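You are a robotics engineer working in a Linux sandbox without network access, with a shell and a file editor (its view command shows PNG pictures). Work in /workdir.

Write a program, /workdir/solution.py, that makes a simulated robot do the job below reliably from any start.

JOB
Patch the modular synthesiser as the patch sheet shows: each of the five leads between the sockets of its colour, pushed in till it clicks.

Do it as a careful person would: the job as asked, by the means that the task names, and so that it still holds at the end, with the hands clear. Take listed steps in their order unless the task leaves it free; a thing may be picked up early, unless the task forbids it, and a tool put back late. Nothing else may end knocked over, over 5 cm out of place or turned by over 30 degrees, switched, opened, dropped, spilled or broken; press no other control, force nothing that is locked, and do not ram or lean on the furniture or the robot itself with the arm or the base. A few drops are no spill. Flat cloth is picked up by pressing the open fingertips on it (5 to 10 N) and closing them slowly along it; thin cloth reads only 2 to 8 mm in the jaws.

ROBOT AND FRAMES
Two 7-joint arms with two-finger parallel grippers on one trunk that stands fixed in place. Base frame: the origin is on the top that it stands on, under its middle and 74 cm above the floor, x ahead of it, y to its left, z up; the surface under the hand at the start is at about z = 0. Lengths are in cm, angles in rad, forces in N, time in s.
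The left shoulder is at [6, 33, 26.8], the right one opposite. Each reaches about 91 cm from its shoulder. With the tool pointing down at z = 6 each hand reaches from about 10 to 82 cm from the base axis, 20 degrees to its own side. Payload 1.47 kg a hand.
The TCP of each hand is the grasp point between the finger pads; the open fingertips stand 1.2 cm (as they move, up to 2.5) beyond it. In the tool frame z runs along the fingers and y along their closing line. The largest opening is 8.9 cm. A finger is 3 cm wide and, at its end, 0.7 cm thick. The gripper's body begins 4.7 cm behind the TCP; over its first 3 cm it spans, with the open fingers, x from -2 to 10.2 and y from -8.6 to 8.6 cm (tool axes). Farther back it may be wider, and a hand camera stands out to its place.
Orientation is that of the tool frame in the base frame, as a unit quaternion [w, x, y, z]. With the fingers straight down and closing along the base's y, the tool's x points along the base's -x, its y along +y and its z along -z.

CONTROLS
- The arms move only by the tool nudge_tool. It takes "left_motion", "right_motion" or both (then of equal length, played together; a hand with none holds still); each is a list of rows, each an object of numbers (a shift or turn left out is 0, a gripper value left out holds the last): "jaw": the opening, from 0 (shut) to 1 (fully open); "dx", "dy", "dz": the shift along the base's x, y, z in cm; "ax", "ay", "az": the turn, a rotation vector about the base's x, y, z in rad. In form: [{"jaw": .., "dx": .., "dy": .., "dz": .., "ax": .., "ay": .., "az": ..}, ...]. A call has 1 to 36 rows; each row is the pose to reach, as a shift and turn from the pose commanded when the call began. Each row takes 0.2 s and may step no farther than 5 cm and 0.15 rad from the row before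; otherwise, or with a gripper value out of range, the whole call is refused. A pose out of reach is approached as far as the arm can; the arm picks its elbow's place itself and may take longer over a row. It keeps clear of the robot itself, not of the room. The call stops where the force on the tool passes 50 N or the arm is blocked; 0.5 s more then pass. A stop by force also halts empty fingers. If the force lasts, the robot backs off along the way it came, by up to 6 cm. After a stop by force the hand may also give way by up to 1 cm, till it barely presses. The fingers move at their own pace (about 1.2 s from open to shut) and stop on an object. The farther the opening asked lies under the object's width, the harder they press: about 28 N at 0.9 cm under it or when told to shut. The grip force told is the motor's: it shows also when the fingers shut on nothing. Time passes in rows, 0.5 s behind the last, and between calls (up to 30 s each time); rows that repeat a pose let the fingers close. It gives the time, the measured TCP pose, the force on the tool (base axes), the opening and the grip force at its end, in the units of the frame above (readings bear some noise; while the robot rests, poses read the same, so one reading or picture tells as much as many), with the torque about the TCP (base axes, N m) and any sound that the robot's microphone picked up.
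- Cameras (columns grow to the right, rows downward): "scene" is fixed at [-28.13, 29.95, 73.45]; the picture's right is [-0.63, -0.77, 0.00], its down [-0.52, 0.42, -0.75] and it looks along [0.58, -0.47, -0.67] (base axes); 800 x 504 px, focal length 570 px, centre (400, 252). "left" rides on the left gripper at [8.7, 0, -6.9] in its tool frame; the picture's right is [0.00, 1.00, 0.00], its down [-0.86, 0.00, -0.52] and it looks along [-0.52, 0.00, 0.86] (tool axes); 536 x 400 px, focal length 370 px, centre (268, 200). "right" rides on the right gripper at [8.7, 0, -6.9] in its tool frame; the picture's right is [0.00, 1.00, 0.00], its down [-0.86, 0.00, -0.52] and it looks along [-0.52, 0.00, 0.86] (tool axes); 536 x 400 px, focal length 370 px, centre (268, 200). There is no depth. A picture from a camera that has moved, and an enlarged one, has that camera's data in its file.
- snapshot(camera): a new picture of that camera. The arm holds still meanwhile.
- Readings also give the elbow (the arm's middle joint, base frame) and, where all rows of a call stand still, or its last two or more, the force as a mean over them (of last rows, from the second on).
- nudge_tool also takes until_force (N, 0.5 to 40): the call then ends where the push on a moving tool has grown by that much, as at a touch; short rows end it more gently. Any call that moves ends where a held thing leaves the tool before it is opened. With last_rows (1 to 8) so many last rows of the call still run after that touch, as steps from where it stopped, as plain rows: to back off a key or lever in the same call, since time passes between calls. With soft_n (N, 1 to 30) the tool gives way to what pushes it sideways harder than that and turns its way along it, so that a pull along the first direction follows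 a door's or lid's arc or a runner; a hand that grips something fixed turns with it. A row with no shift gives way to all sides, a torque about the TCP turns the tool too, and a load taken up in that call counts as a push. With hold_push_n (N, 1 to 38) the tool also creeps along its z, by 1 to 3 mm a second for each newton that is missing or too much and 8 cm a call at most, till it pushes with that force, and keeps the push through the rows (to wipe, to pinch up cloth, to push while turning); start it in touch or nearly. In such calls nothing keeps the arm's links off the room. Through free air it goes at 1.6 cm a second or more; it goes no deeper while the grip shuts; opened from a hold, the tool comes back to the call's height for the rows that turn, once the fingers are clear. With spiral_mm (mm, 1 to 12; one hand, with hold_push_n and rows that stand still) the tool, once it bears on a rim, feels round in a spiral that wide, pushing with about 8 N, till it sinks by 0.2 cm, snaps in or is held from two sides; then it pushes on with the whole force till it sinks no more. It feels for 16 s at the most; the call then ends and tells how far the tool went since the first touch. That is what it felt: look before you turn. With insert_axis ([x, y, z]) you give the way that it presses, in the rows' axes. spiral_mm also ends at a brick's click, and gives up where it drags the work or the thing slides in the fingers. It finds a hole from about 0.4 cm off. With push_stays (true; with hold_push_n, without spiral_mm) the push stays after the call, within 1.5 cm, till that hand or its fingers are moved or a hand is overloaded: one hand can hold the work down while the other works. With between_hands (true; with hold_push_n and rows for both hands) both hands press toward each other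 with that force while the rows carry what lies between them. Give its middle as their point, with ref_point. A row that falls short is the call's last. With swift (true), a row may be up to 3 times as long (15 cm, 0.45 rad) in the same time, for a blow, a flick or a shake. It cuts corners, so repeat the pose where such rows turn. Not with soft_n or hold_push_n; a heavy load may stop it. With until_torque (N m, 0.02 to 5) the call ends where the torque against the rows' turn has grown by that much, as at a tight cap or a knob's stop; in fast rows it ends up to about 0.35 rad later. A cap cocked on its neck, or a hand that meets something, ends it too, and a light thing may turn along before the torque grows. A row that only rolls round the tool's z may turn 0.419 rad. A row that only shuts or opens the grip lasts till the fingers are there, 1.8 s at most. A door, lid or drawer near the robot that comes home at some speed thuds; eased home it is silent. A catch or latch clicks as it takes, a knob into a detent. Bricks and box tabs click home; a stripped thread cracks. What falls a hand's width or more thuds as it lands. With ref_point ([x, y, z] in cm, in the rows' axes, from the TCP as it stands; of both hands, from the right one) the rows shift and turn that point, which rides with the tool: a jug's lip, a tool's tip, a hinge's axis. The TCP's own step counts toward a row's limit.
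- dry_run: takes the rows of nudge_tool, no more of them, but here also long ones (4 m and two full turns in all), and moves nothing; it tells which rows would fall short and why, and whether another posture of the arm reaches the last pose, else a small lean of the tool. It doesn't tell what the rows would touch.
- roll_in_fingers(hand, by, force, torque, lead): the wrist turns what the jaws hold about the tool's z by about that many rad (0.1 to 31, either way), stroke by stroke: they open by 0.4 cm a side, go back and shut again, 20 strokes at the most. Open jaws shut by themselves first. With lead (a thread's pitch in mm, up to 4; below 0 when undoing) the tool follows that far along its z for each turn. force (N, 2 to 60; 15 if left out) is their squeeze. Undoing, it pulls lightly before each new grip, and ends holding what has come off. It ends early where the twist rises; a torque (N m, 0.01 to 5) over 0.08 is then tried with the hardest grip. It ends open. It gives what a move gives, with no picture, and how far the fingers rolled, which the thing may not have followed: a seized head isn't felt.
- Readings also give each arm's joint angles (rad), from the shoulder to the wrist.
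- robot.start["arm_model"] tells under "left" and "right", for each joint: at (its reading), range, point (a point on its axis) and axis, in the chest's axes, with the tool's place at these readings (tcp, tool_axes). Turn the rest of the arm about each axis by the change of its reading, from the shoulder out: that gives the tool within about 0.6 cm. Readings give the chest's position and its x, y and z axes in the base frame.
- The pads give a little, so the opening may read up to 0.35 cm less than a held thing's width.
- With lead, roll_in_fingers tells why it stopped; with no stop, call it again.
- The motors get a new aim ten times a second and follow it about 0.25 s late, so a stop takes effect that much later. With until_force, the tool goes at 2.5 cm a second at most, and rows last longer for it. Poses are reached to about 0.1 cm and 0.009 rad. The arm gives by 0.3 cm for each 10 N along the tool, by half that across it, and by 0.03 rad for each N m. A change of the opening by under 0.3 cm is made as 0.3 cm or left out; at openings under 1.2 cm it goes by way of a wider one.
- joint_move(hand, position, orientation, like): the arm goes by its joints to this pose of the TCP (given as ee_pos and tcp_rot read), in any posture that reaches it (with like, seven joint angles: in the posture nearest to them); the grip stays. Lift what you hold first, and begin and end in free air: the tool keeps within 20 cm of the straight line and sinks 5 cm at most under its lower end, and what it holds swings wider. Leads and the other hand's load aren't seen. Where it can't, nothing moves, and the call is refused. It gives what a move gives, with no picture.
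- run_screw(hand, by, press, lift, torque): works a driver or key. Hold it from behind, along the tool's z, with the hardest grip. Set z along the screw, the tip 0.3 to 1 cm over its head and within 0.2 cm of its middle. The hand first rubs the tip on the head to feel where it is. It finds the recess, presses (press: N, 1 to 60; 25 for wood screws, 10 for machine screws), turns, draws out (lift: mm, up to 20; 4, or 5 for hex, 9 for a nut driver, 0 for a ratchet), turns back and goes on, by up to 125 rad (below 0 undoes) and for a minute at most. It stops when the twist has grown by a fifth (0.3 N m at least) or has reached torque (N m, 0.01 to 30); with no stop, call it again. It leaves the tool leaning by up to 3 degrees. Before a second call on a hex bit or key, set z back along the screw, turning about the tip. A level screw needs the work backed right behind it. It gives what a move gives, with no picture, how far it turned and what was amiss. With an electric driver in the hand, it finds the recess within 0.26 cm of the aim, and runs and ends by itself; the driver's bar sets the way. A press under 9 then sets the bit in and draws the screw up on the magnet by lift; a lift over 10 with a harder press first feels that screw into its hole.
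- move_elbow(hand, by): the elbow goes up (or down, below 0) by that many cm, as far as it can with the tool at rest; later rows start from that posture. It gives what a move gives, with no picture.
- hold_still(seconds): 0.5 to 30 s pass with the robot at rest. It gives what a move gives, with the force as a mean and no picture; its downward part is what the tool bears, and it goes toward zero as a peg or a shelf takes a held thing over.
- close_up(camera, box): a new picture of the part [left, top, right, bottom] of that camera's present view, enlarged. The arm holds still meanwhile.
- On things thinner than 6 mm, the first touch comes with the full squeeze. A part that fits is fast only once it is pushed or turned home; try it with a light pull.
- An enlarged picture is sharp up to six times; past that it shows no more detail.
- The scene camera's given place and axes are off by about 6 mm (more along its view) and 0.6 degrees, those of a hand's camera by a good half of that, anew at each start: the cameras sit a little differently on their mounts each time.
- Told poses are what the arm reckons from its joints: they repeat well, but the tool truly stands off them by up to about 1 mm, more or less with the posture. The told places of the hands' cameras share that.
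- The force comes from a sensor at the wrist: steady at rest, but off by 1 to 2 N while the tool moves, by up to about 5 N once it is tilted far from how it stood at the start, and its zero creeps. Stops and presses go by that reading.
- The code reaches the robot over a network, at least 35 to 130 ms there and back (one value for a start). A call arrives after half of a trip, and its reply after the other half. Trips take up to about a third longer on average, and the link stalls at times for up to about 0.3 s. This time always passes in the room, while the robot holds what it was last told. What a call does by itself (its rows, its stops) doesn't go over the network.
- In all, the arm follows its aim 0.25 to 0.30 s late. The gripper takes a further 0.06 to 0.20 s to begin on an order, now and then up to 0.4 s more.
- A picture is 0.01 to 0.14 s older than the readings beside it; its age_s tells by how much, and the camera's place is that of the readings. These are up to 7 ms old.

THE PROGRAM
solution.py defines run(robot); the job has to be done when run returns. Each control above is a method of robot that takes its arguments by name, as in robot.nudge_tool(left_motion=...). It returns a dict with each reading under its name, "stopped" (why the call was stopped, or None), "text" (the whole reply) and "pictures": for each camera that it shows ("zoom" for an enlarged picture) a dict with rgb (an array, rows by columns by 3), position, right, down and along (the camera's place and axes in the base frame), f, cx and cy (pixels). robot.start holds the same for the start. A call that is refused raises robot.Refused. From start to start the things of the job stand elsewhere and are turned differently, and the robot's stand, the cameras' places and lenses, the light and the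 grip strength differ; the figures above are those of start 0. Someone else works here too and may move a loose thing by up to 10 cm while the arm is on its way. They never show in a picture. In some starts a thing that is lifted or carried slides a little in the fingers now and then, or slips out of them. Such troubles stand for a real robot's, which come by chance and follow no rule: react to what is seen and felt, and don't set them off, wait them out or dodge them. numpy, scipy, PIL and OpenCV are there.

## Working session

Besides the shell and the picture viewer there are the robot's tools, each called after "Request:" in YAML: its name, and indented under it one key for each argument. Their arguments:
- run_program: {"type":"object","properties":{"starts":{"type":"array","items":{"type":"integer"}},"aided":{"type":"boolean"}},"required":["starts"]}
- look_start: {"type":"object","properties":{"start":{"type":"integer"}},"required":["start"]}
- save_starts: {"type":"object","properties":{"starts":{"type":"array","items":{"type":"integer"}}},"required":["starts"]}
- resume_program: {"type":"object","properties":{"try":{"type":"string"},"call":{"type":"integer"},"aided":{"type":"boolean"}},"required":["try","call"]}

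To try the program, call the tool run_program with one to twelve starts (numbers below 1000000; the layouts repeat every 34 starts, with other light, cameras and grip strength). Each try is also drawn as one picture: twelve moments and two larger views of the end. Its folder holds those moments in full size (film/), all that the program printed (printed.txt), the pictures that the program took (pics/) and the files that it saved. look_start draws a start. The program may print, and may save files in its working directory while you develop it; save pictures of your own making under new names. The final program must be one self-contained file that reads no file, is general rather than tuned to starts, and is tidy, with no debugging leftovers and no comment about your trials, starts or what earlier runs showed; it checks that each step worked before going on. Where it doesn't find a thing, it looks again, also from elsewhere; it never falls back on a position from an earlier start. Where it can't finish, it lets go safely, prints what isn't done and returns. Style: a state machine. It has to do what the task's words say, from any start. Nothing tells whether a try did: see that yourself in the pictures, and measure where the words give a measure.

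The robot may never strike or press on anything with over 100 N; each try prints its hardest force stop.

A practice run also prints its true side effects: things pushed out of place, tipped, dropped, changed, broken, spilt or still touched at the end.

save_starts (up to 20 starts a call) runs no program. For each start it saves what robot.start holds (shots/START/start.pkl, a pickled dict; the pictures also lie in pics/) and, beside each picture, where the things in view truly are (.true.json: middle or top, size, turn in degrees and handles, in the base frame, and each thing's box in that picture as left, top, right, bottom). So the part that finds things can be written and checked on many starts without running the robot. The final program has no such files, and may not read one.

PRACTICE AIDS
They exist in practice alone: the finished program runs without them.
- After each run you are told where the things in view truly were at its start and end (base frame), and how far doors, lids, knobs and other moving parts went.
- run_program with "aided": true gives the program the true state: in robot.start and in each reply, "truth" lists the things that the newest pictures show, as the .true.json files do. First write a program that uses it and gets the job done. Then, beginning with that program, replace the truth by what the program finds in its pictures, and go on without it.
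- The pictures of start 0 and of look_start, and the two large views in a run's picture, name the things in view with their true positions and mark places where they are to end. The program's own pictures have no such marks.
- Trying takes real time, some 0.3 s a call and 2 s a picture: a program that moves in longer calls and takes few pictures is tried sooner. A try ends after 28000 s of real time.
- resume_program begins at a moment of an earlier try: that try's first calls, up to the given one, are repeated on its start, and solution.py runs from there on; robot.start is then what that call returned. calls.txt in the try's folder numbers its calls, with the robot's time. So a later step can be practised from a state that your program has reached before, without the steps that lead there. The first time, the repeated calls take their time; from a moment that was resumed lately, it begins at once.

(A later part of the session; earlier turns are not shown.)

```bash
cd /workdir && wc -l src/*.py && cat src/j_job.py
```

```text
   223 src/a_geom.py
   318 src/b_motion.py
    71 src/c_view.py
   107 src/d_synth.py
    53 src/e_sheet.py
   333 src/f_plug.py
   165 src/g_eyes.py
   361 src/h_plan.py
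   586 src/j_job.py
  2217 total


# ------------------------------------------------------------------ the job

MOST_STEPS, MOST_TROUBLES, MOST_TRIES = 160, 25, 12
MOST_SHIFT = 4.2  # how far the synthesiser may be moved from its place
ENTERED = 0.55  # a pin that is this deep is in its socket
# The pushes on a plug: how far it may stand out to need none, and their force.
PUSHES = ((0.15, 28), (0.15, 30), (0.15, 32), (0.2, 34), (0.3, 36), (0.4, 0))


class State(enum.Enum):
    SURVEY = enum.auto()
    SEARCH = enum.auto()
    CHOOSE = enum.auto()
    FREE = enum.auto()
    CLEAR = enum.auto()
    PICK = enum.auto()
    CATCH = enum.auto()
    INSERT_FIRST = enum.auto()
    TAKE = enum.auto()
    INSERT_SECOND = enum.auto()
    VERIFY = enum.auto()
    RECOVER = enum.auto()
    UNPLUG = enum.auto()
    PUT_BACK = enum.auto()
    FINISH = enum.auto()
    DONE = enum.auto()


class Job:
    """The state machine.  Each state is the method of its name, and gives the next state."""

    def __init__(self, robot):
        self.room = Room()
        self.arms = Arms(robot, self.room)
        self.eyes = Eyes(self.arms, self.room)
        self.plan = Planner(self.arms, self.room)
        self.state = State.SURVEY
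        self.steps = self.troubles = 0
        self.tries = dict.fromkeys(COLOURS, 0)
        self.patch, self.surveyed = None, set()
        self.seated = {}
        self.lying = {colour: [] for colour in COLOURS}
        self.piles, self.failed = set(), []
        # Where a lead was caught, and the places to which the synthesiser may be moved to free it.
        self.caught, self.berths = None, []
        # The lead in work: who holds and who inserts, and where its plugs sit in their hands.
        self.colour = self.ends = self.target = self.pinched = self.hanging = self.held = None
        self.holder, self.inserter = self.holders = HANDS
        self.setbacks, self.missed = 0, []

    def run(self):
        while self.state is not State.DONE:
            self.step()

    def step(self):
        self.steps += 1
        if self.steps > MOST_STEPS or self.troubles > MOST_TROUBLES:
            self.state = State.FINISH
        try:
            self.state = getattr(self, self.state.name.lower())()
        except Trouble as trouble:
            print(f"{self.state.name}: {trouble}")
            self.troubles += 1
            self.setbacks += 1
            self.state = State.RECOVER

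    def missing(self):
        """The leads that are not in yet: from right to left, and short ones before those that arch over them."""
        ranks = {c: (SOCKETS[ends, 1].max(), -SOCKETS[ends, 1].min()) for c, ends in self.patch.items()}
        return sorted((c for c, ends in self.patch.items() if any(i not in self.seated for i in ends)),
                      key=ranks.get)

    def ends_for(self, holder):
        """The sockets of the lead in work, in the order in which they are filled."""
        return sorted(self.patch[self.colour], key=lambda i: (i not in self.seated, SIDE[holder] * SOCKETS[i][1]))

    # Finding things.

    def survey(self):
        """Find the synthesiser, read the sheet and note where the plugs lie."""
        arms = self.arms
        if self.steps == 1:
            arms.move({h: shifted(arms.pose[h], (-8 * (arms.pose[h][0] > 25), 0, 7)) for h in HANDS})
        for hand in HANDS:
            arms.go_home(hand)
        hand = HANDS[self.troubles % 2 - 1]
        self.eyes.find_synth(hand)
        self.patch = self.patch or self.eyes.read_patch(hand)
        for hand in (hand, OTHER[hand]):
            if hand not in self.surveyed:
                self.eyes.calibrate(hand)
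                self.scan(hand)
                self.surveyed.add(hand)
            arms.go_home(hand)
        self.berths = [self.room.synth.to_base((0, side * MOST_SHIFT)) for side in (1, -1)]
        return State.CHOOSE

    def search(self):
        """Look over the table again for leads that are not where they were."""
        self.relocate(self.holder)
        for hand in (self.holder, self.inserter):
            if not all(self.lying[colour] for colour in self.missing()):
                self.scan(hand, thorough=True)
            self.arms.go_home(hand)
        for colour in self.missing():
            self.tries[colour] += 3 * (not self.lying[colour])
        return State.CHOOSE

    def relocate(self, hand):
        """Find the synthesiser anew from above."""
        self.arms.go_home(OTHER[hand])
        if not any(self.eyes.place_synth(view, 0.3, self.seated) for view in self.eyes.panel_views(hand)):
            self.eyes.find_synth(hand)

    def scan(self, hand, thorough=False):
        """Note the plugs that lie on one hand's side."""
        for count, view in enumerate(self.eyes.table_views(hand), 1):
            self.note(view)
            counts = [len(self.lying[colour]) for colour in self.missing()]
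            if count >= 2 and 1 not in counts and not (thorough and 0 in counts):
                break

    def note(self, view):
        found = {colour: self.eyes.lying_plugs(view, colour)[:2] for colour in self.missing()}
        self.piles |= tangles(view, found)
        for colour, plugs in found.items():
            for plug in self.lying[colour]:
                if all(np.linalg.norm(plug.front - new.front) > 2.5 for new in plugs):
                    plugs.append(plug)
            self.lying[colour] = plugs[:2]

    def choose(self):
        """Decide on the next lead, the plug to take and the hand that takes it."""
        todo = [colour for colour in self.missing() if self.tries[colour] < MOST_TRIES]
        if not todo or "pop" in self.arms.sounds:
            return State.VERIFY
        if self.caught is not None:
            return State.FREE
        seen = [colour for colour in todo if self.lying[colour]]
        if not seen:
            return State.SEARCH
        self.colour = min(seen, key=lambda c: sum((upper, c) in self.piles for upper in seen) + self.tries[c] // 3)
        self.tries[self.colour] += 1
        self.setbacks, self.missed, self.hanging = 0, [], HANGING
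        self.holders = self.plan.holders(self.ends_for, self.seated)
        for plug in self.lying[self.colour]:
            plug.neighbours &= set(todo)
        way = first(self.plan.seizures(self.lying[self.colour], self.holders, self.others(), self.failed))
        if way is None:
            self.lying[self.colour] = []
            raise Trouble(f"the {self.colour} lead is out of reach")
        self.holder, direct, *self.target = way
        self.inserter, self.ends = OTHER[self.holder], self.ends_for(self.holder)
        return State.PICK if direct else State.CLEAR

    # Taking a lead from the table.

    def seize(self):
        """Close the holder's fingers on the chosen plug.  Gives it in their frame, or None if it lies otherwise."""
        arms, hand, (expected, part, angles, posture) = self.arms, self.holder, self.target
        _, radius, jaw = PARTS_TO_TAKE[part]
        arms.go_home(self.inserter)
        arms.grip(hand, LOOK_JAW)
        self.swing(hand, posture)
        self.lying[self.colour].remove(expected)
        plug = self.eyes.refine_lying(hand, self.colour, expected)
        if plug is None:
            arms.grip(hand, OPENING)
            self.note(self.eyes.look(hand))
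            return None
        grip = table_grip(plug, part, angles, self.others())[0]
        _, near, _ = table_approach(grip, 0)
        if not arms.can_follow(hand, [near, grip], jaw):
            self.lying[self.colour].append(plug)
            self.failed.append((part, plug.front))
            return None
        self.lying[self.colour] = []
        self.failed.append((part, plug.front))
        arms.move({hand: near}, jaw, rest=3)
        if arms.move({hand: shifted(grip, 1.2 * UP)}, step=1.0, until_force=4):
            raise Trouble("something is in the way of the plug")
        if arms.move({hand: grip}, step=0.15, until_force=3):
            arms.move({hand: shifted(arms.pose[hand], 0.1 * UP)})
        arms.grip(hand, 0)
        self.expect_width(hand, radius)
        return between_pads(plug.in_tool(arms.pose[hand]))

    def swing(self, hand, posture, floor=0.0, cord=NO_CORD):
        """Bring an arm to a posture, with its tool above `floor` and clear of the points of a cord."""
        self.room.cord = cord
        try:
            if not self.arms.swing(hand, posture, lambda place: place[2] > floor):
                raise Trouble(f"the {hand} hand has no clear way")
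        finally:
            self.room.cord = NO_CORD

    def holds(self, hand, radius):
        return -0.2 < self.arms.width[hand] - 2 * radius < 0.15

    def expect_width(self, hand, radius):
        if not self.holds(hand, radius):
            raise Trouble(f"the {hand} hand does not hold the {self.colour} plug")

    def draw(self, hand, poses):
        """Move a hand that holds a lead, but do not pull hard on it."""
        start = self.arms.pose[hand][:3]
        for pose in poses:
            if self.arms.move({hand: pose}, step=1.5, until_force=4.5):
                self.caught = start
                raise Trouble(f"the {self.colour} lead is caught")

    @contextlib.contextmanager
    def or_back(self, hand):
        """If what is done with it fails, a plug just taken from the table goes back there."""
        down = self.arms.pose[hand]
        try:
            yield
        except Trouble:
            if self.holds(hand, PIN_RADIUS) or self.holds(hand, BARREL_RADIUS):
                self.arms.move({hand: shifted(down, 1.0 * UP)}, step=1.5, until_force=6)
            raise

    def others(self):
        return [plug for colour in self.missing() for plug in self.lying[colour]]

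    def set_down(self, hand, held, steps):
        """Lay a held plug on the table and leave it there."""
        arms = self.arms
        self.draw(hand, steps[:-1])
        arms.move({hand: steps[-1]}, step=0.3, until_force=3)
        laid = held.in_base(arms.pose[hand])
        self.lying[self.colour] = [Plug(np.r_[laid.front[:2], BARREL_RADIUS], heading(azimuth_of(laid.axis)))]
        arms.grip(hand, arms.width[hand] + 1.2)
        arms.leave(hand, [shifted(arms.pose[hand], 12 * UP)])

    def clear(self):
        """Move a plug to where its pin can be pinched."""
        others = [plug for plug in self.others() if plug is not self.target[0]]
        # The lead's other plug follows along its cord.
        others += [Plug(plug.along(10), plug.axis) for plug in self.lying[self.colour] if plug in others]
        held = self.seize()
        if held is not None:
            steps = self.plan.clearing(self.holder, held, self.holders, others)
            if steps is None:
                self.held, self.holder, self.inserter = held, self.inserter, self.holder
                return State.PUT_BACK
            with self.or_back(self.holder):
                self.set_down(self.holder, held, steps)
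        return State.CHOOSE

    def pick(self):
        """The holder pinches a plug's pin and lifts the lead off the table."""
        arms, hand = self.arms, self.holder
        pinched = self.seize()
        if pinched is None:
            return State.CHOOSE
        with self.or_back(hand):
            self.draw(hand, [shifted(arms.pose[hand], 5.5 * UP)])
            self.draw(hand, [self.plan.lift(hand)])
        self.pinched = pinched
        return State.CATCH

    def free(self):
        """A lead lies round a foot of the synthesiser: both hands lift that and set it down a little aside."""
        arms, caught, self.caught = self.arms, self.caught, None
        self.berths.sort(key=lambda berth: -np.linalg.norm(berth - caught))
        for index, berth in enumerate(self.berths):
            plan = self.plan.shifting(berth, self.others())
            if plan:
                del self.berths[index]
                break
        else:
            return State.CHOOSE
        postures, touches = plan
        for hand in HANDS:
            arms.grip(hand, LOOK_JAW)
            self.swing(hand, postures[hand])
        for hand, touch in touches.items():
            if arms.move({hand: cheek_approach(touch)[1]}, step=1.5, until_force=4) \
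                    or not arms.move({hand: shifted(touch, -heading(touch[3]))}, step=0.15, until_force=2.5):
                raise Trouble(f"the {hand} hand does not meet the synthesiser's end")
        arms.carry_between(berth - self.room.synth.origin)
        self.room.synth = Frame(*berth[:2], self.room.synth.yaw)
        for step in (1, 0):
            arms.move({hand: cheek_approach(arms.pose[hand])[step] for hand in HANDS}, step=1.5, attempts=0)
        self.lying[self.colour] = []
        return State.SEARCH

    # Plugging a lead in.

    def catch(self):
        """The inserter takes the plug that hangs free."""
        arms, holder, hand = self.arms, self.holder, self.inserter
        plan = first(self.plan.catches(holder, self.ends, self.seated, self.pinched, self.hanging, self.missed))
        if plan is None:
            raise Trouble("there is no place to catch the plug")
        hang, azimuth, postures = plan
        self.swing(holder, postures[holder], min(LIFT_Z, arms.pose[holder][2], hang[2]) - 3)
        arms.grip(hand, LOOK_JAW)
        self.swing(hand, postures[hand], cord=hanging_cord(self.hanging, hang))
        self.missed.append(azimuth - hang[3])
        plug, seen = self.hanging_plug(azimuth)
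        self.hanging = plug.in_tool(arms.pose[holder])
        *_, near, grip = catch_approach(barrel_grip(plug, azimuth, CATCH_SLANT))
        if not passes_cord(grip) or not arms.can_follow(hand, [near, grip], CATCH_JAW):
            self.missed.pop()
            raise Trouble(f"the {self.colour} plug hangs awry")
        plug, _ = self.eyes.plug_in_air(hand, self.colour, plug, [near], (0.2, 0.2, 0.2, 6), seen)
        if plug is None:
            raise Trouble(f"the {self.colour} plug does not hang still")
        self.grasp(plug, barrel_grip(plug, azimuth, CATCH_SLANT))
        self.missed.pop()
        return State.INSERT_FIRST

    def hanging_plug(self, azimuth):
        """Find the hanging plug from two sides.  It may still swing, and a kinked cord holds it higher and aside."""
        expected = self.hanging.in_base(self.arms.pose[self.holder])
        for wait, rise, doubt in ((1, 0, (2.2, 2.2, 0.8, 6)), (3, 1, (3.2, 3.2, 1.5, 9)), (5, 3, (3.2, 3.2, 2, 10))):
            self.arms.call("hold_still", seconds=wait)
            self.expect_width(self.holder, PIN_RADIUS)
            guess = Plug(expected.front + rise * UP, expected.axis)
            poses = catch_approach(barrel_grip(guess, azimuth, CATCH_SLANT))[:2]
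            if self.arms.can_follow(self.inserter, poses):
                plug, seen = self.eyes.plug_in_air(self.inserter, self.colour, guess, poses, doubt)
                if plug is not None:
                    return plug, seen
        raise Trouble(f"the {self.colour} plug does not hang in view")

    def grasp(self, plug, grip, jaw=CATCH_JAW):
        """Close the inserter's fingers on a plug's barrel."""
        arms, hand = self.arms, self.inserter
        if abs(arms.width[hand] - jaw) > 0.3:
            arms.grip(hand, jaw)
        if arms.move({hand: grip}, step=1.0, until_force=4):
            raise Trouble("something is in the way of the plug")
        held = between_pads(plug.in_tool(arms.pose[hand]))
        arms.grip(hand, 0)
        self.expect_width(hand, BARREL_RADIUS)
        self.held = held

    def insert_first(self):
        arms, socket = self.arms, self.ends[0]
        for steps, postures in self.plan.carries(self.holder, socket, self.held, self.seated, arms.q):
            if first(self.plan.takes(self.holder, self.ends, self.seated, self.pinched, postures)):
                break
        else:
            raise Trouble("there is no way to the socket")
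        for step in steps[:2]:
            arms.move(step, step=2.5)
            self.expect_width(self.holder, PIN_RADIUS)
        self.insert(socket, {self.holder: steps[2][self.holder]})
        here = arms.pose[self.inserter]
        arms.leave(self.inserter, [shifted(here, 7 * heading(here[3]) + 2 * UP)])
        return State.TAKE

    def take(self):
        """The inserter takes the second plug over from the holder."""
        arms, holder, hand = self.arms, self.holder, self.inserter
        plan = first(self.plan.takes(holder, self.ends, self.seated, self.pinched, arms.q))
        if plan is None:
            raise Trouble("there is no place to hand the plug over")
        offer, angles, posture = plan
        arms.move({holder: offer}, step=2.5)
        plug = self.pinched.in_base(arms.pose[holder])
        self.swing(hand, posture, cord=np.array([self.plan.socket(self.ends[0], z) for z in range(4, 20, 2)]
                                                + [plug.along(-d) for d in (0, 2, 4)]))
        arms.grip(hand, LOOK_JAW)
        self.expect_width(holder, PIN_RADIUS)
        plug, _ = self.eyes.plug_in_air(hand, self.colour, plug, take_approach(barrel_grip(plug, *angles))[1:3],
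                                        (0.4, 0.4, 0.4, 9))
        if plug is None:
            raise Trouble(f"the {self.colour} plug is not to be seen")
        self.pinched = plug.in_tool(arms.pose[holder])
        *_, near, grip = take_approach(barrel_grip(plug, *angles))
        if not arms.can_follow(hand, [near, grip], CATCH_JAW):
            raise Trouble(f"the {self.colour} plug has turned in the fingers")
        arms.move({hand: near})
        self.grasp(plug, grip)
        self.pinched = None
        arms.grip(holder, PIN_JAW)
        arms.move({holder: backed(arms.pose[holder], x=3, z=-3)}, step=1.5)
        arms.go_home(holder)
        return State.INSERT_SECOND

    def insert_second(self):
        arms, hand = self.arms, self.inserter
        anchor = self.plan.socket(self.ends[0], 3)
        # Where no straight way leads there, the arm changes its posture within the cord's reach.
        poses = self.plan.second(hand, self.ends, self.held, self.seated, arms.q) or first(
            poses for poses in self.plan.descents(self.ends, self.held, self.seated)
            if arms.travel(hand, shifted(poses[0], 3 * UP), poses, BARREL_JAW,
                           lambda place: np.linalg.norm(place - anchor) < 24))
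        if poses is None:
            raise Trouble("there is no way to the socket")
        for pose in poses[:2]:
            arms.move({hand: pose}, step=2.0)
        self.insert(self.ends[1], {})
        return State.CHOOSE

    def insert(self, socket, escort):
        """Push the held plug home from above its socket, and leave it."""
        arms, hand = self.arms, self.inserter
        self.expect_width(hand, BARREL_RADIUS)
        view = self.eyes.look(hand)
        if not self.eyes.follow_synth(view, self.seated) and self.setbacks % 2 == 0:
            self.eyes.place_synth(view, 0.3, self.seated)
            raise Trouble("the synthesiser has moved")
        mouth = self.aim(socket, escort)
        if not self.push(mouth):
            raise Trouble(f"the {self.colour} plug does not click in")
        self.seated[socket], self.held, self.setbacks = self.colour, None, 0
        self.room.cord_height = 20.0
        arms.leave(hand, retreat(arms.pose[hand]))

    def aim(self, socket, escort):
        """Find where the pin's tip is, by a touch on the panel and a look.  Gives the socket's mouth."""
        arms, hand = self.arms, self.inserter
        azimuth = arms.pose[hand][3]

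        def tip_at(point):
            return upright(self.held, point + PIN_LENGTH * UP, azimuth)

        spot = self.room.synth.to_base(SOCKETS[socket] - (1.4, 0), PANEL_Z)
        if arms.move({hand: tip_at(spot + 1.2 * UP), **escort}, step=1.5, until_force=5):
            arms.move({hand: shifted(arms.pose[hand], 0.3 * UP)})
        if not arms.move({hand: tip_at(spot - 1.0 * UP)}, step=0.1, until_force=3):
            raise Trouble("the pin does not meet the panel")
        touch = arms.pose[hand]
        arms.move({hand: shifted(touch, self.plan.socket(socket, 0.8) - spot)}, step=0.6, rest=1)
        held, view = self.eyes.held_plug(hand, self.colour, self.held, PANEL_Z + arms.pose[hand][2] - touch[2])
        if held.score > 0.52:
            self.held = held
        if held is not self.held or not 0 < slant_of(held) < 38:
            raise Trouble(f"the {self.colour} plug sits badly in the fingers")
        return self.eyes.socket_place(view, socket)

    def push(self, mouth):
        """Bring the pin gently into its socket, push hard, and let go.  Tells whether it clicked home."""
        arms, hand = self.arms, self.inserter
        slant = slant_of(self.held) + (-0.5, -4, 3)[self.setbacks % 3]
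        above = pose_at(mouth + 0.25 * UP, arms.pose[hand][3], slant, ref=self.held.along(PIN_LENGTH))
        arms.move({hand: above}, step=0.3, until_force=3)
        self.expect_width(hand, BARREL_RADIUS)
        arms.sounds.discard("snap")
        arms.move({hand: shifted(above, -1.5 * UP)}, step=0.08, attempts=0, until_force=10)
        if self.depth() < ENTERED:
            arms.move({hand: shifted(arms.pose[hand], max(0, self.depth()) * UP)})
            arms.feel_for_hole(hand)
        if self.depth() < ENTERED:
            return False
        for attempt, (slack, force) in enumerate(PUSHES):
            if attempt or not self.firm():
                arms.grip(hand, BARREL_JAW)
                standing = self.eyes.standing_plug(hand, self.colour, mouth)
                if "snap" in arms.sounds and standing.front[2] < PANEL_Z + slack:
                    return True
                spare = 0.5 if attempt else 0.3
                self.grasp(standing, barrel_grip(standing, above[3], TAKE_SLANT, spare=spare), BARREL_JAW)
            if attempt and force:
                self.rock(mouth, (-1) ** attempt)
            if force:
                arms.move({hand: shifted(arms.pose[hand], -2 * UP)}, step=0.1, attempts=0, until_force=force)
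        return False

    def rock(self, mouth, sign):
        """Rock the held plug in its socket, so that it does not bind on one side."""
        arms, hand = self.arms, self.inserter
        azimuth, tilt, roll = arms.pose[hand][3:]
        pivot = to_tool(arms.pose[hand], mouth - 0.5 * UP)
        for lean in (3.5, -3.5, 0):
            arms.move({hand: pose_at(mouth - 0.5 * UP, azimuth, tilt + sign * lean, roll, pivot)}, rest=1, attempts=0)

    def firm(self):
        """Whether the held plug can be pushed home as it sits in the fingers."""
        pose = self.arms.pose[self.inserter]
        return slant_of(self.held) < 19 and lowest_corner(pose) > self.held.in_base(pose).front[2] + 0.05

    def depth(self):
        """How far the held plug's tip is under the panel."""
        return PANEL_Z - self.held.in_base(self.arms.pose[self.inserter]).along(PIN_LENGTH)[2]

    # Checking and putting things right.

    def verify(self):
        """See from above that no plug has come out again."""
        self.relocate(self.inserter)
        empty = self.eyes.empty_sockets(self.inserter, self.seated, 1 if "pop" in self.arms.sounds else 2)
        self.arms.sounds.clear()
        for socket in empty:
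            self.colour = self.seated.pop(socket)
        if empty:
            self.ends = self.ends_for(self.holder)
            raise Trouble(f"the {self.colour} lead has come out")
        return State.CHOOSE if any(self.tries[c] < MOST_TRIES for c in self.missing()) else State.FINISH

    def withdraw(self, hand):
        """Open a hand and take it out of the way."""
        arms = self.arms
        if not arms.at_home(hand):
            arms.grip(hand, max(BARREL_JAW, arms.width[hand]))
            arms.leave(hand, retreat(arms.pose[hand]))
            arms.go_home(hand)

    def recover(self):
        """Take the empty hands out of the way, and go on from what the others still hold."""
        arms = self.arms
        arms.call("hold_still", seconds=1)
        started = self.ends is not None and [socket in self.seated for socket in self.ends] == [True, False]
        if self.held and self.holds(self.inserter, BARREL_RADIUS):
            arms.leave(self.inserter, [shifted(arms.pose[self.inserter], max(0, self.depth() + 4) * UP)])
        else:
            self.held = None
        if self.held and (self.setbacks > 6 or not 0 < slant_of(self.held) < 38):
            self.held = None
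        if not self.holds(self.holder, PIN_RADIUS) or self.setbacks > 6:
            self.pinched = None
        if self.held and not started and self.pinched and self.setbacks % 3 == 0:
            self.held = None
        if not self.held:
            self.withdraw(self.inserter)
        if self.pinched:
            return State.TAKE if started else State.INSERT_FIRST if self.held else State.CATCH
        self.withdraw(self.holder)
        if self.held:
            return State.INSERT_SECOND if started else State.PUT_BACK
        if len(self.surveyed) < 2:
            return State.SURVEY
        return State.UNPLUG if started and self.setbacks < 10 else State.SEARCH

    def unplug(self):
        """Pull out the one seated plug of a lead whose other plug is loose."""
        arms, socket = self.arms, self.ends[0]
        self.relocate(self.inserter)
        if self.eyes.empty_sockets(self.inserter, [socket], 2):
            del self.seated[socket]
            return State.SEARCH
        held, taken = held_at(CATCH_SLANT), set(self.seated) - {socket}
        mate = self.plan.socket(socket) + (0, SIDE[self.holder], 0)
        for hand, azimuth in itertools.product((self.inserter, self.holder),
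                                               self.plan.azimuths(socket, held, mate, taken)):
            grip, near, above = self.plan.descent(socket, held, azimuth, (0,))
            if first(arms.stances(hand, above, arms.home, [near, grip, shifted(grip, 30 * UP)], BARREL_JAW)):
                break
        else:
            raise Trouble("there is no way to the plug")
        self.holder, self.inserter = OTHER[hand], hand
        arms.go_home(self.holder)
        arms.grip(hand, CATCH_JAW)
        if not arms.travel(hand, above, [near, grip, shifted(grip, 30 * UP)], BARREL_JAW):
            raise Trouble("there is no way to the plug")
        arms.move({hand: near}, step=1.5)
        self.grasp(Plug(self.plan.socket(socket), -UP), grip)
        arms.move({hand: shifted(grip, 2.5 * UP)}, step=0.5)
        arms.sounds.discard("pop")
        del self.seated[socket]
        return State.PUT_BACK

    def put_back(self):
        """Lay the lead that hangs from the inserter on the table, to begin anew with it."""
        arms, hand = self.arms, self.inserter
        self.lying[self.colour] = []
        holders = self.plan.holders(self.ends_for, self.seated)
        posture, steps = self.plan.laying(hand, self.held, holders, self.others())
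        self.draw(hand, [shifted(arms.pose[hand], 5 * UP)])
        self.draw(hand, [self.plan.lift(hand)])
        self.swing(hand, posture, LIFT_Z - 4)
        self.set_down(hand, self.held, steps)
        self.held = None
        return State.CHOOSE

    def finish(self):
        """Take both hands clear and tell what is not done."""
        for hand in (self.inserter, self.holder):
            try:
                self.withdraw(hand)
            except Trouble as trouble:
                print(trouble)
        missing = self.missing() if self.patch else COLOURS
        print("Not patched: " + ", ".join(missing) if missing else "All five leads are patched.")
        return State.DONE


def run(robot):
    Job(robot).run()
```

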